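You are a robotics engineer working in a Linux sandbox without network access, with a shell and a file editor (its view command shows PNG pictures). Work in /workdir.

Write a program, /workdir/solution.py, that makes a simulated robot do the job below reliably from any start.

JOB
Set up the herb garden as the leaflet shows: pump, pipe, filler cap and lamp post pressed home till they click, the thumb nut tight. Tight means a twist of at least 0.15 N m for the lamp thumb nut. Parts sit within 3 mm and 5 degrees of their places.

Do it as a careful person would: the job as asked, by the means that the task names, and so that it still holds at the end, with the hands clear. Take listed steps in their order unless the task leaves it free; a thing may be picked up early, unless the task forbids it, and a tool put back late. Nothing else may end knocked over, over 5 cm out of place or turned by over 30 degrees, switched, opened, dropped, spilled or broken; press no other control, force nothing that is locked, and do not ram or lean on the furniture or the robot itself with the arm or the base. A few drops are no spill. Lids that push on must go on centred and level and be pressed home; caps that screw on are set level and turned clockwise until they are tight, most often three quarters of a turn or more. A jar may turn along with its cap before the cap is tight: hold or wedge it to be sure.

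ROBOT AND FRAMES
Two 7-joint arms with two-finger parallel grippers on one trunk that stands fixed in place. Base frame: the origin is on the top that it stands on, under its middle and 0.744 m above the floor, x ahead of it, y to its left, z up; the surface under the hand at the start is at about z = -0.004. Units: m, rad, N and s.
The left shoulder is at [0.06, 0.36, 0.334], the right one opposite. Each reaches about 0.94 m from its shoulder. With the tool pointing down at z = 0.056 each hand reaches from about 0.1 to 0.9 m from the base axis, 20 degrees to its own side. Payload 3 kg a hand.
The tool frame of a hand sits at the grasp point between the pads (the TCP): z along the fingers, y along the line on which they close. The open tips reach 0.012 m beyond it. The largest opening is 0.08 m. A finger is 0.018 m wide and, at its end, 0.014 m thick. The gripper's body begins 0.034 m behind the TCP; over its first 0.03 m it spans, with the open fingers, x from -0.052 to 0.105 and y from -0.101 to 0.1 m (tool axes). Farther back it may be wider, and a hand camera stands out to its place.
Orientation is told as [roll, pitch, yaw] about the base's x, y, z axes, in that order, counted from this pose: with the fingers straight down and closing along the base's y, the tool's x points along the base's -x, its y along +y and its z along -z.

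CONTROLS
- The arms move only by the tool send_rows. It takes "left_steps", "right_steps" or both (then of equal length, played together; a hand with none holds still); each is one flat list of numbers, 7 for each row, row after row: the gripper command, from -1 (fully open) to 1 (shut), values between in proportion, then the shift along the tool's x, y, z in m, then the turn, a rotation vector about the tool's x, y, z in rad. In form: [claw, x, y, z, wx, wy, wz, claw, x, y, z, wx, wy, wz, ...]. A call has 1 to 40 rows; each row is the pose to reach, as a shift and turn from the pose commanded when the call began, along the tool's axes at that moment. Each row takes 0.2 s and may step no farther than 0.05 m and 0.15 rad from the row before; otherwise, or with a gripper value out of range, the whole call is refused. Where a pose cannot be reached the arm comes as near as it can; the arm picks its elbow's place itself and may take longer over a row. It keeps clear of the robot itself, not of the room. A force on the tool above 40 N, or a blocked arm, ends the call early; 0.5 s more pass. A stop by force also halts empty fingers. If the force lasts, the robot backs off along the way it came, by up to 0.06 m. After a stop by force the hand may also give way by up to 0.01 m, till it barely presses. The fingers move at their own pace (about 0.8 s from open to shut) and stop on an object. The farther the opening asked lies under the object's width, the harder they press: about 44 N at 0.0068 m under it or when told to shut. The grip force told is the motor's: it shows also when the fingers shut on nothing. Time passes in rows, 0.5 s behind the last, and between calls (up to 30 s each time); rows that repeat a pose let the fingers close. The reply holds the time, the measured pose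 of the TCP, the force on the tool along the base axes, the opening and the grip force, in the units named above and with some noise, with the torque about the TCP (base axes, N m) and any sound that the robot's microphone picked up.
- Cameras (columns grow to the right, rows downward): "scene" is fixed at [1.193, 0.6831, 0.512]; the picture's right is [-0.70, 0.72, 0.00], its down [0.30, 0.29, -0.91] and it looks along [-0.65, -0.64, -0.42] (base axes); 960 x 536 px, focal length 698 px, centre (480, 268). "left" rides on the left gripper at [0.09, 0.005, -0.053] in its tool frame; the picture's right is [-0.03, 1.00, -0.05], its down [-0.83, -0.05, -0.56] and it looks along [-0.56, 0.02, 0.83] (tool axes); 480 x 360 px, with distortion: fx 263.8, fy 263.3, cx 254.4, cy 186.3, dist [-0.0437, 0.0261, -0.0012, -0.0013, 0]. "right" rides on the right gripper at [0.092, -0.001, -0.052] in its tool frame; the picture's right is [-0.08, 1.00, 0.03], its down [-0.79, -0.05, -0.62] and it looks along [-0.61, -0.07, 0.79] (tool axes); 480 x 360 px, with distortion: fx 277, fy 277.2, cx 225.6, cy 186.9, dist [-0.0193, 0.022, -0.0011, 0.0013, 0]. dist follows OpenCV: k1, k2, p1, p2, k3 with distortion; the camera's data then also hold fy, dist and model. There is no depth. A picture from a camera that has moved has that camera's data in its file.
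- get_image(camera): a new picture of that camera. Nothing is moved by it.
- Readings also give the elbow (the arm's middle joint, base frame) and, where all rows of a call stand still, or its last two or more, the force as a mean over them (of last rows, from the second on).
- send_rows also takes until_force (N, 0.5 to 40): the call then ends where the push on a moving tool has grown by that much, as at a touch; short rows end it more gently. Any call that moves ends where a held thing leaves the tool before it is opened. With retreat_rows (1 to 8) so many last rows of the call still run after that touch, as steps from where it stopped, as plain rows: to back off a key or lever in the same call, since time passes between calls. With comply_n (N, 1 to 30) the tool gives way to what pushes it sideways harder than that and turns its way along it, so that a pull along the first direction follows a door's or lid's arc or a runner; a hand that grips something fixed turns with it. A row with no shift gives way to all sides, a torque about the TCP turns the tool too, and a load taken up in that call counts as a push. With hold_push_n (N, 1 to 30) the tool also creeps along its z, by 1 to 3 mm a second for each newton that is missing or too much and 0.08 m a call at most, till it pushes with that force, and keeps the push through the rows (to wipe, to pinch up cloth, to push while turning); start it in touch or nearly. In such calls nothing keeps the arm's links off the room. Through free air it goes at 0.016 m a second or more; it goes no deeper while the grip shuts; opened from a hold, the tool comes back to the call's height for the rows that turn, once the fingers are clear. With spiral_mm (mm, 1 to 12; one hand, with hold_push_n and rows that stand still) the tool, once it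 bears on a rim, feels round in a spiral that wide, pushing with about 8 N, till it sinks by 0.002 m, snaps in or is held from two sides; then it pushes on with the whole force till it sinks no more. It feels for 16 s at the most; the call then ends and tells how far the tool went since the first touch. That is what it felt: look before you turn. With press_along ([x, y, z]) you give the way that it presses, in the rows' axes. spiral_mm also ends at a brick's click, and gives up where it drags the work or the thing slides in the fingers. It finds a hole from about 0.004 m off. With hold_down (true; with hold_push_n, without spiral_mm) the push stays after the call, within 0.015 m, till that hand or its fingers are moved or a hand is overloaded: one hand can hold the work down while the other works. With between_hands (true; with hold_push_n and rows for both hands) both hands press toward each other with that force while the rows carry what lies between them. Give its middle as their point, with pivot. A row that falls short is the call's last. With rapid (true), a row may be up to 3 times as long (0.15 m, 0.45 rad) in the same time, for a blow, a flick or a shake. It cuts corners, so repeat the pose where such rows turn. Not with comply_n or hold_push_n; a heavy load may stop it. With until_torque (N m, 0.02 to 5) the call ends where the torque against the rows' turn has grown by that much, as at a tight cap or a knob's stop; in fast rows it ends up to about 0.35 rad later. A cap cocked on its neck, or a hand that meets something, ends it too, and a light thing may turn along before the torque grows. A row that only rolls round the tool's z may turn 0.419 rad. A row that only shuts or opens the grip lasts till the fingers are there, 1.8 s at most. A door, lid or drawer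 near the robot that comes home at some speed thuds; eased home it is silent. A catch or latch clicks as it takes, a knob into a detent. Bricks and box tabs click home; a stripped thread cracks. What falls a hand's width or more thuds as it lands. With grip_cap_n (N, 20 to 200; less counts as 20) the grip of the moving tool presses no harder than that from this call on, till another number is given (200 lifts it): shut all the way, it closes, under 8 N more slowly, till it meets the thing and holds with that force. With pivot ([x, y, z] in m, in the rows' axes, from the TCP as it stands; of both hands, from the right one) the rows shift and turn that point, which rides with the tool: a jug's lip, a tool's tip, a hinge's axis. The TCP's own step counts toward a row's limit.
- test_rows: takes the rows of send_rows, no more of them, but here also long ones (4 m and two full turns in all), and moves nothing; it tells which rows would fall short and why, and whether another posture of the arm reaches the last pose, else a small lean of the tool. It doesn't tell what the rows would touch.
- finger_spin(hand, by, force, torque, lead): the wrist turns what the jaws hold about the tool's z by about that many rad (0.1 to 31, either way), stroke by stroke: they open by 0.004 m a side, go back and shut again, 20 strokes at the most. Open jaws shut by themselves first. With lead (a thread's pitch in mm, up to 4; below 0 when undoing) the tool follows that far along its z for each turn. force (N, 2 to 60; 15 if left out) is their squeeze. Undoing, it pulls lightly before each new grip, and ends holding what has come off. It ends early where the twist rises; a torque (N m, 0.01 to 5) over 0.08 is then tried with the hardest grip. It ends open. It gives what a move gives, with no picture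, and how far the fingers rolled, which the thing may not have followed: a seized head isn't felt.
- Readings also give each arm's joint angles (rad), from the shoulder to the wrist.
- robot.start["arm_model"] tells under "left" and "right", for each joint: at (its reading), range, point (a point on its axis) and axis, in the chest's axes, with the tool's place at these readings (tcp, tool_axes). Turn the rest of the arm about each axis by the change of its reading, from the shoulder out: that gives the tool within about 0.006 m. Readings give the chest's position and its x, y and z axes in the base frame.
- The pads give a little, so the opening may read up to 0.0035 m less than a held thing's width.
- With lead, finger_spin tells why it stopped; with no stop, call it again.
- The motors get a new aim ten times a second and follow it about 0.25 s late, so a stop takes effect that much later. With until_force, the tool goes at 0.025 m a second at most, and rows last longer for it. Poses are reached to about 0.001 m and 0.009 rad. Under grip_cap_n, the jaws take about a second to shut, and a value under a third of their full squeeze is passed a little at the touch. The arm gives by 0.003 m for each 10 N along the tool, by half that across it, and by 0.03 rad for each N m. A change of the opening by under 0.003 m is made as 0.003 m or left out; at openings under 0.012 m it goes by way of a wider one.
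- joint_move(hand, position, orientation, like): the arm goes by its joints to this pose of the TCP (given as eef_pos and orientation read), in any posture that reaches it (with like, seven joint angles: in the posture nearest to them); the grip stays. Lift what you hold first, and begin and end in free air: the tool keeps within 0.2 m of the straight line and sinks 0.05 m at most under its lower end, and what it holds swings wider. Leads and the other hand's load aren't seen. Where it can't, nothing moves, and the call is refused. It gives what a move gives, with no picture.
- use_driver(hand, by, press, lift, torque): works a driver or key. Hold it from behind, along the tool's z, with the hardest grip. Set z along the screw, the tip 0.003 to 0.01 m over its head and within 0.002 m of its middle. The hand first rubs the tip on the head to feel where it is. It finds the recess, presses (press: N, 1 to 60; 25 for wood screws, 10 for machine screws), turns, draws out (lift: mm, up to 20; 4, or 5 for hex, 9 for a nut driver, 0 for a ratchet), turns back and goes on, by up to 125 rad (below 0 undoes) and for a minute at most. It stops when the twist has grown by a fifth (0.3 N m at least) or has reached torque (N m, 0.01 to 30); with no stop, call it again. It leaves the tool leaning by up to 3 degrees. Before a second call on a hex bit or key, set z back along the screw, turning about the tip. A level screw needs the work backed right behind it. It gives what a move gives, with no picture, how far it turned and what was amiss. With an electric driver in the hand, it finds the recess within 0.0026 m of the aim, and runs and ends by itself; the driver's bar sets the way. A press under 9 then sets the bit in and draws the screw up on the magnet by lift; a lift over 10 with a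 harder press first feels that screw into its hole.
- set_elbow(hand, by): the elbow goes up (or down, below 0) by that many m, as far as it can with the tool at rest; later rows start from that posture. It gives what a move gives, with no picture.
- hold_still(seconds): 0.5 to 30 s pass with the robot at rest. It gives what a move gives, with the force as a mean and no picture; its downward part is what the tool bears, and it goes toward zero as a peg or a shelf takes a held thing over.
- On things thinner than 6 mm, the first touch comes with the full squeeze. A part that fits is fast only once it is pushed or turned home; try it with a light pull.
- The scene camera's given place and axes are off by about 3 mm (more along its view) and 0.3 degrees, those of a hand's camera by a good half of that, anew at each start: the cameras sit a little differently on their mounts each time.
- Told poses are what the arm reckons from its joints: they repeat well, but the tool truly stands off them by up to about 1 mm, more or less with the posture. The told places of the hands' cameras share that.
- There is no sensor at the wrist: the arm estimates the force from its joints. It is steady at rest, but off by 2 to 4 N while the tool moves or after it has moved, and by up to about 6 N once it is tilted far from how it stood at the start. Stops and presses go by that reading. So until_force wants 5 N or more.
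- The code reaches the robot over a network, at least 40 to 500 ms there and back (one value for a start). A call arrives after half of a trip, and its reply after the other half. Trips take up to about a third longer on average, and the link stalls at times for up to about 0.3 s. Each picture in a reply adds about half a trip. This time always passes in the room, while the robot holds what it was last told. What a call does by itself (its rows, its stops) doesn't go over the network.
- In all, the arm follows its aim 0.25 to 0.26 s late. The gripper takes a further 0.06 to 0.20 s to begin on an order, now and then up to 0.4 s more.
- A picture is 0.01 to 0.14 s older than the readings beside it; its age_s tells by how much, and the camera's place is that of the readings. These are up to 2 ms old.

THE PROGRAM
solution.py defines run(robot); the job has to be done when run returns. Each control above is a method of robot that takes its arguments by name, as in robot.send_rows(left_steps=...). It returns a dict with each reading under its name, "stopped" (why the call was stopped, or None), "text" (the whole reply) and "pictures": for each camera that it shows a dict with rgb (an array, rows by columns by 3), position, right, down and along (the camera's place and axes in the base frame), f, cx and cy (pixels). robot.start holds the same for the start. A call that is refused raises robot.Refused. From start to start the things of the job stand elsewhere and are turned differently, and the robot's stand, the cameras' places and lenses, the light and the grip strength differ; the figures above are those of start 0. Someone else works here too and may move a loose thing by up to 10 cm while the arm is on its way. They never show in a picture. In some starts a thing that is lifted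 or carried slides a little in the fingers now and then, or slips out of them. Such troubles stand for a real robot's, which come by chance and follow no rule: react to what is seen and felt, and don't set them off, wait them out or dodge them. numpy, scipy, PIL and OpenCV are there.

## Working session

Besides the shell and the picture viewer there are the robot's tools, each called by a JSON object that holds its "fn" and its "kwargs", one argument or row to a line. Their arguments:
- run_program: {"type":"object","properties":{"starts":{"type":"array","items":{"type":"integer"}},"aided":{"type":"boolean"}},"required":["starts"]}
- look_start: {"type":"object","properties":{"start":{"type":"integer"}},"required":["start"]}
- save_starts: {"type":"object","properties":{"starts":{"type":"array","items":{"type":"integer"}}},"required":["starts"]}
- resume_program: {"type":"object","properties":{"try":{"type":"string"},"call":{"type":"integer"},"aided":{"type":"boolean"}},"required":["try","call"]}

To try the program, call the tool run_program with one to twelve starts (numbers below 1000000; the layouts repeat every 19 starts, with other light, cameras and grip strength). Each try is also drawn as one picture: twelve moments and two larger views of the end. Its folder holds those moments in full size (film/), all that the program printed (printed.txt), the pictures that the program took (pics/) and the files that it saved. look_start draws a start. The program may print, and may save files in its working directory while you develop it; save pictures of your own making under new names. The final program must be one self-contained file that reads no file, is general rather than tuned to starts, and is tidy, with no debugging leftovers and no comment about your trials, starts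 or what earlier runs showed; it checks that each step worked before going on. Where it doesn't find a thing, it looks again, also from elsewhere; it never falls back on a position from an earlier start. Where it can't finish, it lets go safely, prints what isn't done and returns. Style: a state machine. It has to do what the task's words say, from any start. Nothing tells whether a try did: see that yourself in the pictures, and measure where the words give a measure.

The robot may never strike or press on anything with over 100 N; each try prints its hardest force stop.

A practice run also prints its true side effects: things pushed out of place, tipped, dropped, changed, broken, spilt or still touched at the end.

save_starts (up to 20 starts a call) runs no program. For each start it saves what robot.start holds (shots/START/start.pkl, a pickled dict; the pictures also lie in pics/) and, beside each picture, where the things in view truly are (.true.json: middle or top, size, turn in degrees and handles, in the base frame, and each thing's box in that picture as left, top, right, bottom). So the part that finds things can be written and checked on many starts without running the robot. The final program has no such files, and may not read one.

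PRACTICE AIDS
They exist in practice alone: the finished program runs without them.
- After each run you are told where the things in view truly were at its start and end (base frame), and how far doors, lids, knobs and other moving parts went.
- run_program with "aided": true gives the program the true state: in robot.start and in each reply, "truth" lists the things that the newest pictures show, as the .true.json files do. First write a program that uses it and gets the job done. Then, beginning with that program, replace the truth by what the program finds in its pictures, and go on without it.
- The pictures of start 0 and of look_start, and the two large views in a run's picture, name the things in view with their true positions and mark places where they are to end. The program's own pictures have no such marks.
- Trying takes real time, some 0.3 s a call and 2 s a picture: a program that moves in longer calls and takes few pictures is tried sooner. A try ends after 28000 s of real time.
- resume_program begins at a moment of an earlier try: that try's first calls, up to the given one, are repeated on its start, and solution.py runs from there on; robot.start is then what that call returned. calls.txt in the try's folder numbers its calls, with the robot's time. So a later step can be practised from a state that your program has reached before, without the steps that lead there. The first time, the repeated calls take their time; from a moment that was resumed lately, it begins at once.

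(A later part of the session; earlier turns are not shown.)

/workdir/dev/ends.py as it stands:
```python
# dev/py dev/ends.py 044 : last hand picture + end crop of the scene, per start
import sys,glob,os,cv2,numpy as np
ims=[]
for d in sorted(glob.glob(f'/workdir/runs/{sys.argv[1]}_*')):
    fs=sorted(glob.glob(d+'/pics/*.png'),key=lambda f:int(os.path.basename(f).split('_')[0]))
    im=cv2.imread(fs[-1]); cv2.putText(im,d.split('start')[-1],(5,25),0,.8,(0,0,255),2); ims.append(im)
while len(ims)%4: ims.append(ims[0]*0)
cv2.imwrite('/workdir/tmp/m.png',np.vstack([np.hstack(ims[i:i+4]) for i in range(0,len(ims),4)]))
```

View /workdir/tmp/m.png

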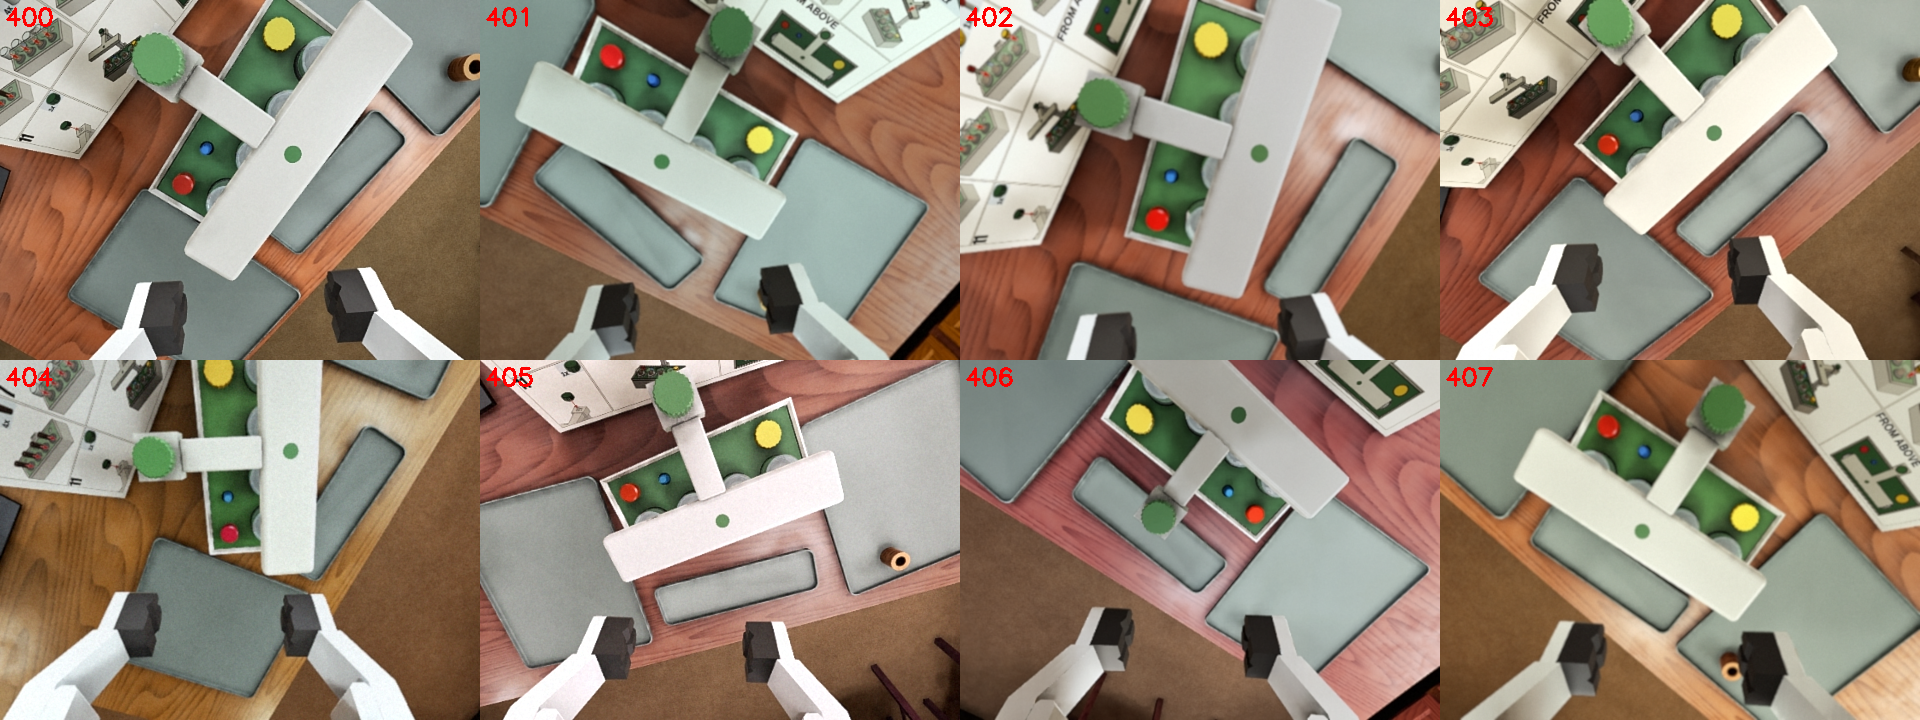

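{"fn": "run_program", "kwargs": {
  "starts": [408,409,410,411,412,413,414,415,416,417,418],
  "aided": false
}}

```text
start 408: the program ran to its end; ended at 1052 s after 519 calls; force stops 0; side effects: none; picture: runs/055_start408/film.png
truly, at the start (base frame, m): herb garden tank middle [0.465, -0.022, 0.038], turned 93.0 degrees; planting deck middle [0.587, -0.422, 0.017], turned -5.0 degrees; net pot middle [0.57, -0.287, 0.027], turned 88.0 degrees; seed plug middle [0.693, -0.243, 0.032]; sprouting dome middle [0.699, -0.333, 0.021], turned 103.0 degrees; net pot middle [0.679, -0.049, 0.027], turned -78.0 degrees; seed plug middle [0.732, -0.258, 0.032]; sprouting dome middle [0.629, -0.312, 0.021], turned -10.0 degrees; net pot middle [0.654, 0.02, 0.027], turned -49.0 degrees; seed plug middle [0.624, -0.259, 0.032]; sprouting dome middle [0.472, -0.3, 0.021], turned -27.0 degrees; net pot middle [0.628, 0.111, 0.027], turned -54.0 degrees; seed plug middle [0.406, -0.192, 0.028]; sprouting dome middle [0.675, -0.117, 0.021], turned -168.0 degrees; water gauge middle [0.538, 0.229, 0.039], turned 174.0 degrees; grow lamp middle [0.499, 0.324, 0.013], turned -167.0 degrees
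truly, at the end (base frame, m): herb garden tank middle [0.465, -0.022, 0.038], turned 93.0 degrees; planting deck middle [0.48, -0.021, 0.081], turned 93.0 degrees; net pot middle [0.507, -0.112, 0.06], turned -14.0 degrees; seed plug middle [0.5, 0.01, 0.068]; sprouting dome middle [0.506, -0.112, 0.094], turned 136.0 degrees; net pot middle [0.502, -0.051, 0.06], turned -132.0 degrees; seed plug middle [0.502, -0.051, 0.068]; sprouting dome middle [0.502, -0.051, 0.094], turned 63.0 degrees; net pot middle [0.5, 0.01, 0.06], turned -121.0 degrees; seed plug middle [0.506, -0.112, 0.068]; sprouting dome middle [0.499, 0.01, 0.094], turned -5.0 degrees; net pot middle [0.497, 0.072, 0.06], turned -18.0 degrees; seed plug middle [0.497, 0.072, 0.068]; sprouting dome middle [0.497, 0.071, 0.094], turned -136.0 degrees; water gauge middle [0.453, -0.127, 0.055], turned 87.0 degrees; grow lamp middle [0.456, -0.023, 0.217], turned 92.0 degrees
The pump has clicked home
The pipe has clicked home
The deck is in place
The pot is in place
The pot is in place
The pot is in place
The pot is in place
The plug is in place
The plug is in place
The plug is in place
The plug is in place
The dome is in place
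The dome is in place
The dome is in place
The dome is in place
The cap has clicked home
The gauge is in place
The post has clicked home
The lamp is in place
The nut is tight
The lamp stands 1.2 degrees off the tank's line
The herb garden is set up

start 409: the program ran to its end; ended at 1024 s after 571 calls; force stops 0; side effects: none; picture: runs/055_start409/film.png
truly, at the start (base frame, m): herb garden tank middle [0.435, -0.045, 0.04], turned 109.0 degrees; planting deck middle [0.611, -0.398, 0.016], turned 11.0 degrees; net pot middle [0.582, 0.291, 0.028], turned 9.0 degrees; seed plug middle [0.701, -0.197, 0.033]; sprouting dome middle [0.685, -0.264, 0.021], turned -56.0 degrees; net pot middle [0.467, -0.324, 0.028], turned 123.0 degrees; seed plug middle [0.596, -0.23, 0.033]; sprouting dome middle [0.553, -0.304, 0.021], turned 18.0 degrees; net pot middle [0.636, 0.044, 0.028], turned -156.0 degrees; seed plug middle [0.517, -0.228, 0.033]; sprouting dome middle [0.691, -0.111, 0.021], turned -9.0 degrees; net pot middle [0.654, 0.113, 0.028], turned -53.0 degrees; seed plug middle [0.474, -0.257, 0.033]; sprouting dome middle [0.691, -0.02, 0.021], turned -6.0 degrees; water gauge middle [0.651, 0.271, 0.041], turned -171.0 degrees; grow lamp middle [0.436, 0.316, 0.013], turned -164.0 degrees
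truly, at the end (base frame, m): herb garden tank middle [0.435, -0.045, 0.04], turned 109.0 degrees; planting deck middle [0.45, -0.04, 0.086], turned 109.0 degrees; net pot middle [0.441, 0.062, 0.063], turned 59.0 degrees; seed plug middle [0.441, 0.062, 0.072]; sprouting dome middle [0.483, -0.064, 0.1], turned 10.0 degrees; net pot middle [0.505, -0.127, 0.063], turned 125.0 degrees; seed plug middle [0.483, -0.064, 0.072]; sprouting dome middle [0.505, -0.127, 0.1], turned 52.0 degrees; net pot middle [0.483, -0.065, 0.063], turned -63.0 degrees; seed plug middle [0.463, -0.002, 0.072]; sprouting dome middle [0.462, -0.002, 0.1], turned 25.0 degrees; net pot middle [0.463, -0.002, 0.063], turned -109.0 degrees; seed plug middle [0.504, -0.127, 0.072]; sprouting dome middle [0.441, 0.062, 0.1], turned -17.0 degrees; water gauge middle [0.454, -0.157, 0.058], turned 133.0 degrees; grow lamp middle [0.425, -0.049, 0.231], turned 108.0 degrees
The pump has clicked home
The pipe has clicked home
The deck is in place
The pot is in place
The pot is in place
The pot is in place
The pot is in place
The plug is in place
The plug is in place
The plug is in place
The plug is in place
The dome is in place
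The dome is in place
The dome is in place
The dome is in place
The cap has clicked home
The gauge is in place
The post has clicked home
The lamp is in place
The nut is tight
The lamp stands 0.7 degrees off the tank's line
The herb garden is set up

start 410: the program ran to its end; ended at 1066 s after 602 calls; force stops 0; side effects: none; picture: runs/055_start410/film.png
truly, at the start (base frame, m): herb garden tank middle [0.482, -0.021, 0.038], turned -86.0 degrees; planting deck middle [0.675, -0.367, 0.017], turned 13.0 degrees; net pot middle [0.73, -0.077, 0.027], turned 109.0 degrees; seed plug middle [0.706, -0.182, 0.032]; sprouting dome middle [0.539, -0.299, 0.021], turned 160.0 degrees; net pot middle [0.592, -0.246, 0.027], turned -69.0 degrees; seed plug middle [0.615, 0.271, 0.032]; sprouting dome middle [0.668, -0.246, 0.021], turned -36.0 degrees; net pot middle [0.678, 0.061, 0.027], turned -113.0 degrees; seed plug middle [0.604, -0.192, 0.032]; sprouting dome middle [0.712, -0.01, 0.021], turned 36.0 degrees; net pot middle [0.761, -0.249, 0.027], turned -91.0 degrees; sprouting dome middle [0.666, 0.128, 0.021], turned -79.0 degrees; water gauge middle [0.737, -0.157, 0.039], turned 43.0 degrees; grow lamp middle [0.47, 0.357, 0.013], turned -167.0 degrees; water pump middle [0.566, 0.335, 0.028], turned -41.0 degrees
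truly, at the end (base frame, m): herb garden tank middle [0.482, -0.021, 0.038], turned -86.0 degrees; planting deck middle [0.468, -0.022, 0.081], turned -86.0 degrees; net pot middle [0.445, 0.007, 0.06], turned -170.0 degrees; seed plug middle [0.445, 0.007, 0.068]; sprouting dome middle [0.453, -0.117, 0.094], turned -167.0 degrees; net pot middle [0.448, -0.055, 0.06], turned -95.0 degrees; seed plug middle [0.44, 0.068, 0.069]; sprouting dome middle [0.449, -0.055, 0.094], turned -17.0 degrees; net pot middle [0.44, 0.068, 0.06], turned -79.0 degrees; seed plug middle [0.448, -0.055, 0.069]; sprouting dome middle [0.445, 0.007, 0.094], turned 70.0 degrees; net pot middle [0.452, -0.116, 0.06], turned 169.0 degrees; seed plug middle [0.452, -0.116, 0.068]; sprouting dome middle [0.44, 0.067, 0.094], turned -105.0 degrees; water gauge middle [0.493, 0.083, 0.055], turned 3.0 degrees; grow lamp middle [0.492, -0.019, 0.216], turned -87.0 degrees
The pump has clicked home
The pipe has clicked home
The deck is in place
The pot is in place
The pot is in place
The pot is in place
The pot is in place
The plug is in place
The plug is in place
The plug is in place
The plug is in place
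The dome is in place
The dome is in place
The dome is in place
The dome is in place
The cap has clicked home
The gauge is in place
The post has clicked home
The lamp is in place
Trouble in APPROACH: the nut is out of reach
Trouble in APPROACH: the nut is out of reach
The nut is tight
The lamp stands 1.1 degrees off the tank's line
The herb garden is set up

start 411: the program ran to its end; ended at 1020 s after 552 calls; force stops 0; side effects: none; picture: runs/055_start411/film.png
truly, at the start (base frame, m): herb garden tank middle [0.446, -0.133, 0.034], turned 88.0 degrees; planting deck middle [0.532, -0.523, 0.012], turned -11.0 degrees; net pot middle [0.669, -0.233, 0.022], turned 77.0 degrees; seed plug middle [0.666, -0.369, 0.027]; sprouting dome middle [0.661, -0.027, 0.016], turned -51.0 degrees; net pot middle [0.659, -0.161, 0.022], turned 132.0 degrees; seed plug middle [0.607, -0.37, 0.027]; sprouting dome middle [0.594, -0.436, 0.016], turned -47.0 degrees; net pot middle [0.529, -0.416, 0.022], turned 126.0 degrees; seed plug middle [0.495, 0.123, 0.028]; sprouting dome middle [0.68, -0.097, 0.016], turned 69.0 degrees; net pot middle [0.673, -0.436, 0.022], turned 10.0 degrees; seed plug middle [0.335, -0.357, 0.023]; sprouting dome middle [0.353, -0.448, 0.012], turned 75.0 degrees; water gauge middle [0.543, -0.354, 0.035], turned -166.0 degrees; grow lamp middle [0.509, 0.24, 0.008], turned 173.0 degrees
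truly, at the end (base frame, m): herb garden tank middle [0.445, -0.133, 0.034], turned 88.0 degrees; planting deck middle [0.461, -0.135, 0.079], turned 88.0 degrees; net pot middle [0.485, -0.103, 0.057], turned 45.0 degrees; seed plug middle [0.484, -0.167, 0.066]; sprouting dome middle [0.487, -0.039, 0.093], turned -39.0 degrees; net pot middle [0.488, -0.039, 0.057], turned -155.0 degrees; seed plug middle [0.479, -0.232, 0.066]; sprouting dome middle [0.483, -0.167, 0.093], turned -18.0 degrees; net pot middle [0.484, -0.167, 0.057], turned 93.0 degrees; seed plug middle [0.488, -0.038, 0.066]; sprouting dome middle [0.484, -0.103, 0.093], turned 66.0 degrees; net pot middle [0.48, -0.232, 0.057], turned -8.0 degrees; seed plug middle [0.485, -0.103, 0.066]; sprouting dome middle [0.479, -0.232, 0.093], turned 103.0 degrees; water gauge middle [0.424, -0.242, 0.052], turned 178.0 degrees; grow lamp middle [0.435, -0.134, 0.22], turned 87.0 degrees
The pump has clicked home
The pipe has clicked home
The deck is in place
The pot is in place
The pot is in place
The pot is in place
The pot is in place
The plug is in place
The plug is in place
The plug is in place
The plug is in place
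The dome is in place
The dome is in place
The dome is in place
The dome is in place
The cap has clicked home
The gauge is in place
The post has clicked home
The lamp is in place
The nut is tight
The lamp stands 0.9 degrees off the tank's line
The herb garden is set up

start 412: the program ran to its end; ended at 1062 s after 563 calls; force stops 0; side effects: none; picture: runs/055_start412/film.png
truly, at the start (base frame, m): herb garden tank middle [0.49, 0.034, 0.038], turned -78.0 degrees; planting deck middle [0.67, -0.324, 0.017], turned 11.0 degrees; net pot middle [0.59, 0.455, 0.027], turned 147.0 degrees; seed plug middle [0.68, 0.3, 0.032]; sprouting dome middle [0.794, -0.186, 0.021], turned -129.0 degrees; net pot middle [0.674, 0.027, 0.028], turned -153.0 degrees; seed plug middle [0.665, -0.17, 0.032]; sprouting dome middle [0.639, 0.17, 0.022], turned 141.0 degrees; net pot middle [0.62, -0.221, 0.027], turned 152.0 degrees; seed plug middle [0.618, -0.152, 0.032]; sprouting dome middle [0.708, -0.029, 0.022], turned 65.0 degrees; net pot middle [0.705, -0.204, 0.027], turned 24.0 degrees; seed plug middle [0.442, -0.168, 0.028]; sprouting dome middle [0.453, -0.336, 0.017], turned -161.0 degrees; water gauge middle [0.775, -0.132, 0.039], turned 29.0 degrees; grow lamp middle [0.462, 0.377, 0.013], turned -167.0 degrees
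truly, at the end (base frame, m): herb garden tank middle [0.49, 0.035, 0.038], turned -78.0 degrees; planting deck middle [0.476, 0.032, 0.081], turned -78.0 degrees; net pot middle [0.437, 0.118, 0.06], turned 39.0 degrees; seed plug middle [0.436, 0.117, 0.069]; sprouting dome middle [0.462, -0.002, 0.095], turned 138.0 degrees; net pot middle [0.449, 0.058, 0.06], turned -94.0 degrees; seed plug middle [0.474, -0.062, 0.069]; sprouting dome middle [0.436, 0.118, 0.095], turned 123.0 degrees; net pot middle [0.474, -0.062, 0.06], turned 148.0 degrees; seed plug middle [0.449, 0.058, 0.069]; sprouting dome middle [0.449, 0.058, 0.095], turned 106.0 degrees; net pot middle [0.461, -0.002, 0.06], turned -25.0 degrees; seed plug middle [0.461, -0.003, 0.069]; sprouting dome middle [0.474, -0.062, 0.095], turned -165.0 degrees; water gauge middle [0.486, 0.14, 0.055], turned 26.0 degrees; grow lamp middle [0.499, 0.038, 0.217], turned -80.0 degrees
The pump has clicked home
The pipe has clicked home
The deck is in place
The pot is in place
The pot is in place
The pot is in place
The pot is in place
The plug is in place
The plug is in place
The plug is in place
The plug is in place
The dome is in place
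The dome is in place
The dome is in place
The dome is in place
The cap has clicked home
The gauge is in place
The post has clicked home
The lamp is in place
The nut is tight
The lamp stands 1.4 degrees off the tank's line
The herb garden is set up

start 413: the program ran to its end; ended at 1178 s after 641 calls; force stops 0; side effects: none; picture: runs/055_start413/film.png
truly, at the start (base frame, m): herb garden tank middle [0.504, -0.056, 0.039], turned 83.0 degrees; planting deck middle [0.6, -0.436, 0.016], turned 0.0 degrees; net pot middle [0.688, -0.1, 0.027], turned -49.0 degrees; seed plug middle [0.69, -0.255, 0.032]; sprouting dome middle [0.719, -0.31, 0.021], turned -81.0 degrees; net pot middle [0.555, -0.332, 0.027], turned -48.0 degrees; seed plug middle [0.622, -0.269, 0.032]; sprouting dome middle [0.667, -0.008, 0.021], turned -140.0 degrees; net pot middle [0.707, 0.313, 0.027], turned -131.0 degrees; seed plug middle [0.733, 0.242, 0.032]; sprouting dome middle [0.687, -0.168, 0.021], turned -5.0 degrees; net pot middle [0.472, -0.306, 0.027], turned -151.0 degrees; seed plug middle [0.455, -0.216, 0.038]; sprouting dome middle [0.677, 0.053, 0.021], turned -73.0 degrees; water gauge middle [0.525, -0.252, 0.04], turned -41.0 degrees; grow lamp middle [0.539, 0.305, 0.012], turned -180.0 degrees
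truly, at the end (base frame, m): herb garden tank middle [0.504, -0.056, 0.039], turned 83.0 degrees; planting deck middle [0.52, -0.058, 0.085], turned 83.0 degrees; net pot middle [0.547, -0.028, 0.062], turned -101.0 degrees; seed plug middle [0.539, -0.093, 0.071]; sprouting dome middle [0.532, -0.158, 0.099], turned -58.0 degrees; net pot middle [0.532, -0.158, 0.062], turned -55.0 degrees; seed plug middle [0.532, -0.158, 0.071]; sprouting dome middle [0.548, -0.028, 0.099], turned 123.0 degrees; net pot middle [0.555, 0.038, 0.062], turned -137.0 degrees; seed plug middle [0.555, 0.038, 0.071]; sprouting dome middle [0.54, -0.093, 0.099], turned -43.0 degrees; net pot middle [0.539, -0.093, 0.062], turned 156.0 degrees; seed plug middle [0.547, -0.028, 0.071]; sprouting dome middle [0.555, 0.037, 0.099], turned -5.0 degrees; water gauge middle [0.474, -0.164, 0.057], turned -77.0 degrees; grow lamp middle [0.493, -0.055, 0.229], turned 83.0 degrees
The pump has clicked home
The pipe has clicked home
The deck is in place
The pot is in place
The pot is in place
The pot is in place
The pot is in place
The plug is in place
The plug is in place
The plug is in place
Trouble in CARRY: the plug is not in the fingers as it was
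Trouble in CARRY: the plug is not in the fingers as it was
The plug is in place
The dome is in place
The dome is in place
The dome is in place
The dome is in place
The cap has clicked home
The gauge is in place
The post has clicked home
The lamp is in place
The nut is tight
The lamp stands 0.6 degrees off the tank's line
The herb garden is set up

start 414: the program ran to its end; ended at 1042 s after 525 calls; force stops 0; side effects: none; picture: runs/055_start414/film.png
truly, at the start (base frame, m): herb garden tank middle [0.488, 0.015, 0.039], turned 99.0 degrees; planting deck middle [0.658, -0.329, 0.016], turned 11.0 degrees; net pot middle [0.685, -0.223, 0.027], turned 8.0 degrees; seed plug middle [0.725, -0.149, 0.032]; sprouting dome middle [0.744, -0.201, 0.02], turned -75.0 degrees; net pot middle [0.668, 0.04, 0.027], turned 6.0 degrees; seed plug middle [0.625, 0.284, 0.032]; sprouting dome middle [0.672, -0.032, 0.02], turned -99.0 degrees; net pot middle [0.652, 0.11, 0.027], turned -70.0 degrees; seed plug middle [0.607, -0.164, 0.032]; sprouting dome middle [0.612, -0.221, 0.02], turned 136.0 degrees; net pot middle [0.611, 0.177, 0.027], turned -17.0 degrees; seed plug middle [0.498, -0.18, 0.032]; sprouting dome middle [0.452, -0.274, 0.016], turned 137.0 degrees; water gauge middle [0.644, -0.149, 0.04], turned 156.0 degrees; grow lamp middle [0.433, 0.39, 0.012], turned -46.0 degrees
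truly, at the end (base frame, m): herb garden tank middle [0.488, 0.014, 0.039], turned 99.0 degrees; planting deck middle [0.504, 0.017, 0.085], turned 99.0 degrees; net pot middle [0.544, -0.078, 0.062], turned 2.0 degrees; seed plug middle [0.522, 0.054, 0.072]; sprouting dome middle [0.522, 0.054, 0.1], turned -37.0 degrees; net pot middle [0.533, -0.011, 0.062], turned 61.0 degrees; seed plug middle [0.513, 0.118, 0.072]; sprouting dome middle [0.512, 0.119, 0.1], turned -15.0 degrees; net pot middle [0.522, 0.054, 0.062], turned -137.0 degrees; seed plug middle [0.533, -0.011, 0.072]; sprouting dome middle [0.534, -0.012, 0.1], turned -171.0 degrees; net pot middle [0.513, 0.118, 0.062], turned 23.0 degrees; seed plug middle [0.544, -0.077, 0.072]; sprouting dome middle [0.545, -0.078, 0.1], turned 146.0 degrees; water gauge middle [0.489, -0.099, 0.057], turned 120.0 degrees; grow lamp middle [0.478, 0.012, 0.231], turned 98.0 degrees
The pump has clicked home
The pipe has clicked home
The deck is in place
The pot is in place
The pot is in place
The pot is in place
The pot is in place
The plug is in place
The plug is in place
The plug is in place
The plug is in place
The dome is in place
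The dome is in place
The dome is in place
The dome is in place
The cap has clicked home
The gauge is in place
The post has clicked home
The lamp is in place
The nut is tight
The lamp stands 1.3 degrees off the tank's line
The herb garden is set up

start 415: the program ran to its end; ended at 1092 s after 601 calls; force stops 0; side effects: none; picture: runs/055_start415/film.png
truly, at the start (base frame, m): herb garden tank middle [0.411, -0.02, 0.03], turned 74.0 degrees; planting deck middle [0.425, -0.405, 0.009], turned -12.0 degrees; net pot middle [0.554, -0.163, 0.02], turned -177.0 degrees; seed plug middle [0.588, -0.278, 0.024]; sprouting dome middle [0.597, -0.334, 0.013], turned 143.0 degrees; net pot middle [0.449, -0.299, 0.019], turned 121.0 degrees; seed plug middle [0.525, -0.261, 0.024]; sprouting dome middle [0.618, -0.055, 0.014], turned -51.0 degrees; net pot middle [0.611, 0.328, 0.019], turned -171.0 degrees; seed plug middle [0.428, -0.242, 0.024]; sprouting dome middle [0.584, -0.101, 0.014], turned 149.0 degrees; net pot middle [0.635, 0.001, 0.02], turned -153.0 degrees; seed plug middle [0.303, -0.221, 0.02]; sprouting dome middle [0.275, -0.297, 0.01], turned -15.0 degrees; water gauge middle [0.747, 0.185, 0.027], turned 133.0 degrees; grow lamp middle [0.539, 0.231, 0.006], turned -110.0 degrees
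truly, at the end (base frame, m): herb garden tank middle [0.41, -0.02, 0.03], turned 74.0 degrees; planting deck middle [0.424, -0.025, 0.073], turned 74.0 degrees; net pot middle [0.438, -0.06, 0.052], turned -108.0 degrees; seed plug middle [0.42, -0.118, 0.06]; sprouting dome middle [0.42, -0.118, 0.086], turned 173.0 degrees; net pot middle [0.42, -0.118, 0.052], turned -180.0 degrees; seed plug middle [0.438, -0.06, 0.06]; sprouting dome middle [0.47, 0.056, 0.086], turned -52.0 degrees; net pot middle [0.47, 0.056, 0.052], turned 173.0 degrees; seed plug middle [0.452, -0.001, 0.06]; sprouting dome middle [0.453, -0.001, 0.086], turned 134.0 degrees; net pot middle [0.452, -0.001, 0.052], turned 146.0 degrees; seed plug middle [0.47, 0.056, 0.06]; sprouting dome middle [0.439, -0.06, 0.086], turned 59.0 degrees; water gauge middle [0.366, -0.115, 0.047], turned 42.0 degrees; grow lamp middle [0.401, -0.018, 0.206], turned 73.0 degrees
The pump has clicked home
The pipe has clicked home
The deck is in place
The pot is in place
The pot is in place
The pot is in place
The pot is in place
The plug is in place
The plug is in place
The plug is in place
The plug is in place
The dome is in place
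The dome is in place
The dome is in place
The dome is in place
The cap has clicked home
The gauge is in place
The post has clicked home
The lamp is in place
The nut is tight
The lamp stands 0.9 degrees off the tank's line
The herb garden is set up

start 416: the program ran to its end; ended at 1052 s after 561 calls; force stops 0; side effects: none; picture: runs/055_start416/film.png
truly, at the start (base frame, m): herb garden tank middle [0.474, -0.003, 0.04], turned 87.0 degrees; planting deck middle [0.477, -0.381, 0.016], turned -11.0 degrees; net pot middle [0.456, -0.262, 0.028], turned -162.0 degrees; seed plug middle [0.644, -0.253, 0.033]; sprouting dome middle [0.596, -0.238, 0.021], turned 19.0 degrees; net pot middle [0.658, -0.117, 0.028], turned 52.0 degrees; seed plug middle [0.611, -0.305, 0.033]; sprouting dome middle [0.531, -0.276, 0.021], turned -45.0 degrees; net pot middle [0.393, -0.247, 0.028], turned 137.0 degrees; seed plug middle [0.69, 0.184, 0.033]; sprouting dome middle [0.675, 0.031, 0.021], turned 170.0 degrees; net pot middle [0.686, 0.095, 0.028], turned 63.0 degrees; seed plug middle [0.295, -0.183, 0.029]; sprouting dome middle [0.675, -0.056, 0.021], turned -17.0 degrees; water gauge middle [0.548, -0.215, 0.041], turned 59.0 degrees; grow lamp middle [0.512, 0.357, 0.013], turned 175.0 degrees
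truly, at the end (base frame, m): herb garden tank middle [0.474, -0.003, 0.04], turned 87.0 degrees; planting deck middle [0.49, -0.004, 0.087], turned 87.0 degrees; net pot middle [0.509, -0.106, 0.064], turned 165.0 degrees; seed plug middle [0.513, -0.039, 0.073]; sprouting dome middle [0.514, -0.039, 0.101], turned 166.0 degrees; net pot middle [0.516, 0.028, 0.064], turned 19.0 degrees; seed plug middle [0.509, -0.105, 0.073]; sprouting dome middle [0.509, -0.106, 0.101], turned -48.0 degrees; net pot middle [0.513, -0.039, 0.064], turned -106.0 degrees; seed plug middle [0.52, 0.095, 0.073]; sprouting dome middle [0.519, 0.095, 0.101], turned 151.0 degrees; net pot middle [0.52, 0.095, 0.064], turned 106.0 degrees; seed plug middle [0.516, 0.028, 0.073]; sprouting dome middle [0.516, 0.028, 0.101], turned -20.0 degrees; water gauge middle [0.45, -0.116, 0.058], turned 26.0 degrees; grow lamp middle [0.463, -0.003, 0.235], turned 87.0 degrees
The pump has clicked home
The pipe has clicked home
The deck is in place
The pot is in place
The pot is in place
The pot is in place
The pot is in place
The plug is in place
The plug is in place
The plug is in place
The plug is in place
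The dome is in place
The dome is in place
The dome is in place
The dome is in place
The cap has clicked home
The gauge is in place
The post has clicked home
The lamp is in place
The nut is tight
The lamp stands 0.6 degrees off the tank's line
The herb garden is set up

start 417: the program ran to its end; ended at 1100 s after 528 calls; force stops 0; side effects: none; picture: runs/055_start417/film.png
truly, at the start (base frame, m): herb garden tank middle [0.55, -0.021, 0.037], turned -86.0 degrees; planting deck middle [0.669, -0.418, 0.015], turned 14.0 degrees; net pot middle [0.722, -0.098, 0.026], turned -45.0 degrees; seed plug middle [0.739, -0.233, 0.031]; sprouting dome middle [0.746, -0.297, 0.02], turned 28.0 degrees; net pot middle [0.679, -0.019, 0.026], turned -8.0 degrees; seed plug middle [0.683, -0.228, 0.031]; sprouting dome middle [0.65, 0.377, 0.02], turned 168.0 degrees; net pot middle [0.574, -0.338, 0.026], turned 128.0 degrees; seed plug middle [0.575, -0.265, 0.031]; sprouting dome middle [0.515, -0.348, 0.02], turned 131.0 degrees; net pot middle [0.648, 0.114, 0.026], turned 160.0 degrees; seed plug middle [0.43, -0.16, 0.027]; sprouting dome middle [0.69, 0.057, 0.02], turned 66.0 degrees; water gauge middle [0.675, 0.284, 0.038], turned -7.0 degrees; grow lamp middle [0.473, 0.359, 0.012], turned -52.0 degrees
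truly, at the end (base frame, m): herb garden tank middle [0.551, -0.021, 0.037], turned -86.0 degrees; planting deck middle [0.536, -0.023, 0.081], turned -86.0 degrees; net pot middle [0.516, -0.056, 0.06], turned -72.0 degrees; seed plug middle [0.516, -0.056, 0.068]; sprouting dome middle [0.515, -0.057, 0.095], turned 62.0 degrees; net pot middle [0.513, 0.007, 0.06], turned 100.0 degrees; seed plug middle [0.513, 0.007, 0.068]; sprouting dome middle [0.509, 0.07, 0.095], turned 141.0 degrees; net pot middle [0.521, -0.118, 0.06], turned 132.0 degrees; seed plug middle [0.521, -0.118, 0.068]; sprouting dome middle [0.521, -0.119, 0.095], turned 166.0 degrees; net pot middle [0.508, 0.07, 0.06], turned 150.0 degrees; seed plug middle [0.508, 0.07, 0.068]; sprouting dome middle [0.512, 0.008, 0.095], turned 146.0 degrees; water gauge middle [0.563, 0.085, 0.054], turned 12.0 degrees; grow lamp middle [0.56, -0.02, 0.22], turned -87.0 degrees
The pump has clicked home
The pipe has clicked home
The deck is in place
The pot is in place
The pot is in place
The pot is in place
The pot is in place
The plug is in place
The plug is in place
The plug is in place
The plug is in place
The dome is in place
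The dome is in place
The dome is in place
The dome is in place
The cap has clicked home
The gauge is in place
The post has clicked home
The lamp is in place
The nut is tight
The lamp stands 1.1 degrees off the tank's line
The herb garden is set up

start 418: the program ran to its end; ended at 929 s after 502 calls; force stops 0; side effects: none; picture: runs/055_start418/film.png
truly, at the start (base frame, m): herb garden tank middle [0.446, 0.039, 0.038], turned -81.0 degrees; planting deck middle [0.511, -0.349, 0.015], turned 2.0 degrees; net pot middle [0.626, -0.209, 0.026], turned -99.0 degrees; seed plug middle [0.609, -0.155, 0.031]; sprouting dome middle [0.636, -0.079, 0.02], turned 59.0 degrees; net pot middle [0.461, -0.246, 0.026], turned -8.0 degrees; seed plug middle [0.522, -0.172, 0.031]; sprouting dome middle [0.383, -0.234, 0.019], turned 83.0 degrees; net pot middle [0.56, -0.221, 0.026], turned 150.0 degrees; seed plug middle [0.48, -0.154, 0.031]; sprouting dome middle [0.642, -0.015, 0.02], turned 128.0 degrees; net pot middle [0.68, 0.13, 0.026], turned -18.0 degrees; seed plug middle [0.239, -0.25, 0.027]; sprouting dome middle [0.659, 0.055, 0.02], turned -171.0 degrees; water gauge middle [0.684, 0.265, 0.039], turned -168.0 degrees; grow lamp middle [0.501, 0.406, 0.011], turned 177.0 degrees
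truly, at the end (base frame, m): herb garden tank middle [0.446, 0.039, 0.038], turned -81.0 degrees; planting deck middle [0.431, 0.036, 0.085], turned -81.0 degrees; net pot middle [0.403, 0.065, 0.062], turned 0.0 degrees; seed plug middle [0.403, 0.065, 0.071]; sprouting dome middle [0.414, 0.0, 0.099], turned 69.0 degrees; net pot middle [0.423, -0.066, 0.062], turned -31.0 degrees; seed plug middle [0.414, 0.0, 0.071]; sprouting dome middle [0.423, -0.066, 0.099], turned 107.0 degrees; net pot middle [0.413, 0.0, 0.062], turned -172.0 degrees; seed plug middle [0.394, 0.13, 0.071]; sprouting dome middle [0.403, 0.064, 0.099], turned 136.0 degrees; net pot middle [0.393, 0.13, 0.062], turned -100.0 degrees; seed plug middle [0.423, -0.066, 0.071]; sprouting dome middle [0.393, 0.129, 0.099], turned -177.0 degrees; water gauge middle [0.448, 0.152, 0.056], turned -129.0 degrees; grow lamp middle [0.456, 0.041, 0.23], turned -82.0 degrees
The pump has clicked home
The pipe has clicked home
The deck is in place
The pot is in place
The pot is in place
The pot is in place
The pot is in place
The plug is in place
The plug is in place
The plug is in place
The plug is in place
The dome is in place
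The dome is in place
The dome is in place
The dome is in place
The cap has clicked home
The gauge is in place
The post has clicked home
The lamp is in place
The nut is tight
The lamp stands 0.6 degrees off the tank's line
The herb garden is set up
```

```bash
cd /workdir; cp solution.py tmp/solution_055.py; dev/py dev/ends.py 055; tail -130 runs/055_start410/calls.txt | cut -c1-110 | head -70
```

```text
473 760.1 s send_rows
474 762.5 s send_rows
475 763.7 s send_rows
476 765.1 s send_rows
477 772.1 s send_rows
478 772.2 s get_image
479 774.4 s send_rows
480 774.5 s get_image
481 775.9 s send_rows
482 778.1 s send_rows
483 780.1 s send_rows
484 782.5 s send_rows
485 783.7 s send_rows
486 785.1 s send_rows
487 785.2 s get_image
488 786.0 s test_rows
489 786.1 s test_rows
490 789.9 s send_rows
491 790.0 s get_image
492 790.2 s test_rows
493 790.3 s test_rows
494 790.4 s test_rows
495 790.5 s test_rows
496 790.6 s test_rows
497 790.7 s test_rows
498 790.8 s test_rows
499 790.9 s test_rows
500 791.7 s joint_move
501 792.9 s send_rows
502 794.3 s send_rows
503 795.1 s joint_move
504 796.4 s send_rows
505 797.9 s set_elbow
506 800.3 s send_rows
507 800.4 s get_image
508 802.2 s send_rows
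509 802.3 s get_image
510 804.3 s send_rows
511 804.4 s get_image
512 806.2 s send_rows
513 806.3 s get_image
514 807.8 s send_rows
515 807.9 s get_image
516 810.0 s send_rows
517 811.7 s send_rows
518 811.8 s get_image
519 813.5 s send_rows
520 813.5 s get_image
521 816.1 s send_rows
522 816.2 s get_image
523 818.7 s send_rows
524 818.8 s get_image
525 820.2 s send_rows
526 820.3 s get_image
527 823.0 s send_rows
528 823.1 s test_rows
529 823.2 s test_rows
530 826.6 s send_rows
531 826.7 s get_image
532 827.0 s test_rows
533 827.1 s test_rows
534 827.2 s test_rows
535 827.3 s test_rows
536 827.4 s test_rows
537 827.5 s test_rows
538 827.6 s test_rows
539 827.7 s test_rows
540 827.8 s test_rows
541 827.9 s test_rows
542 828.7 s joint_move
```

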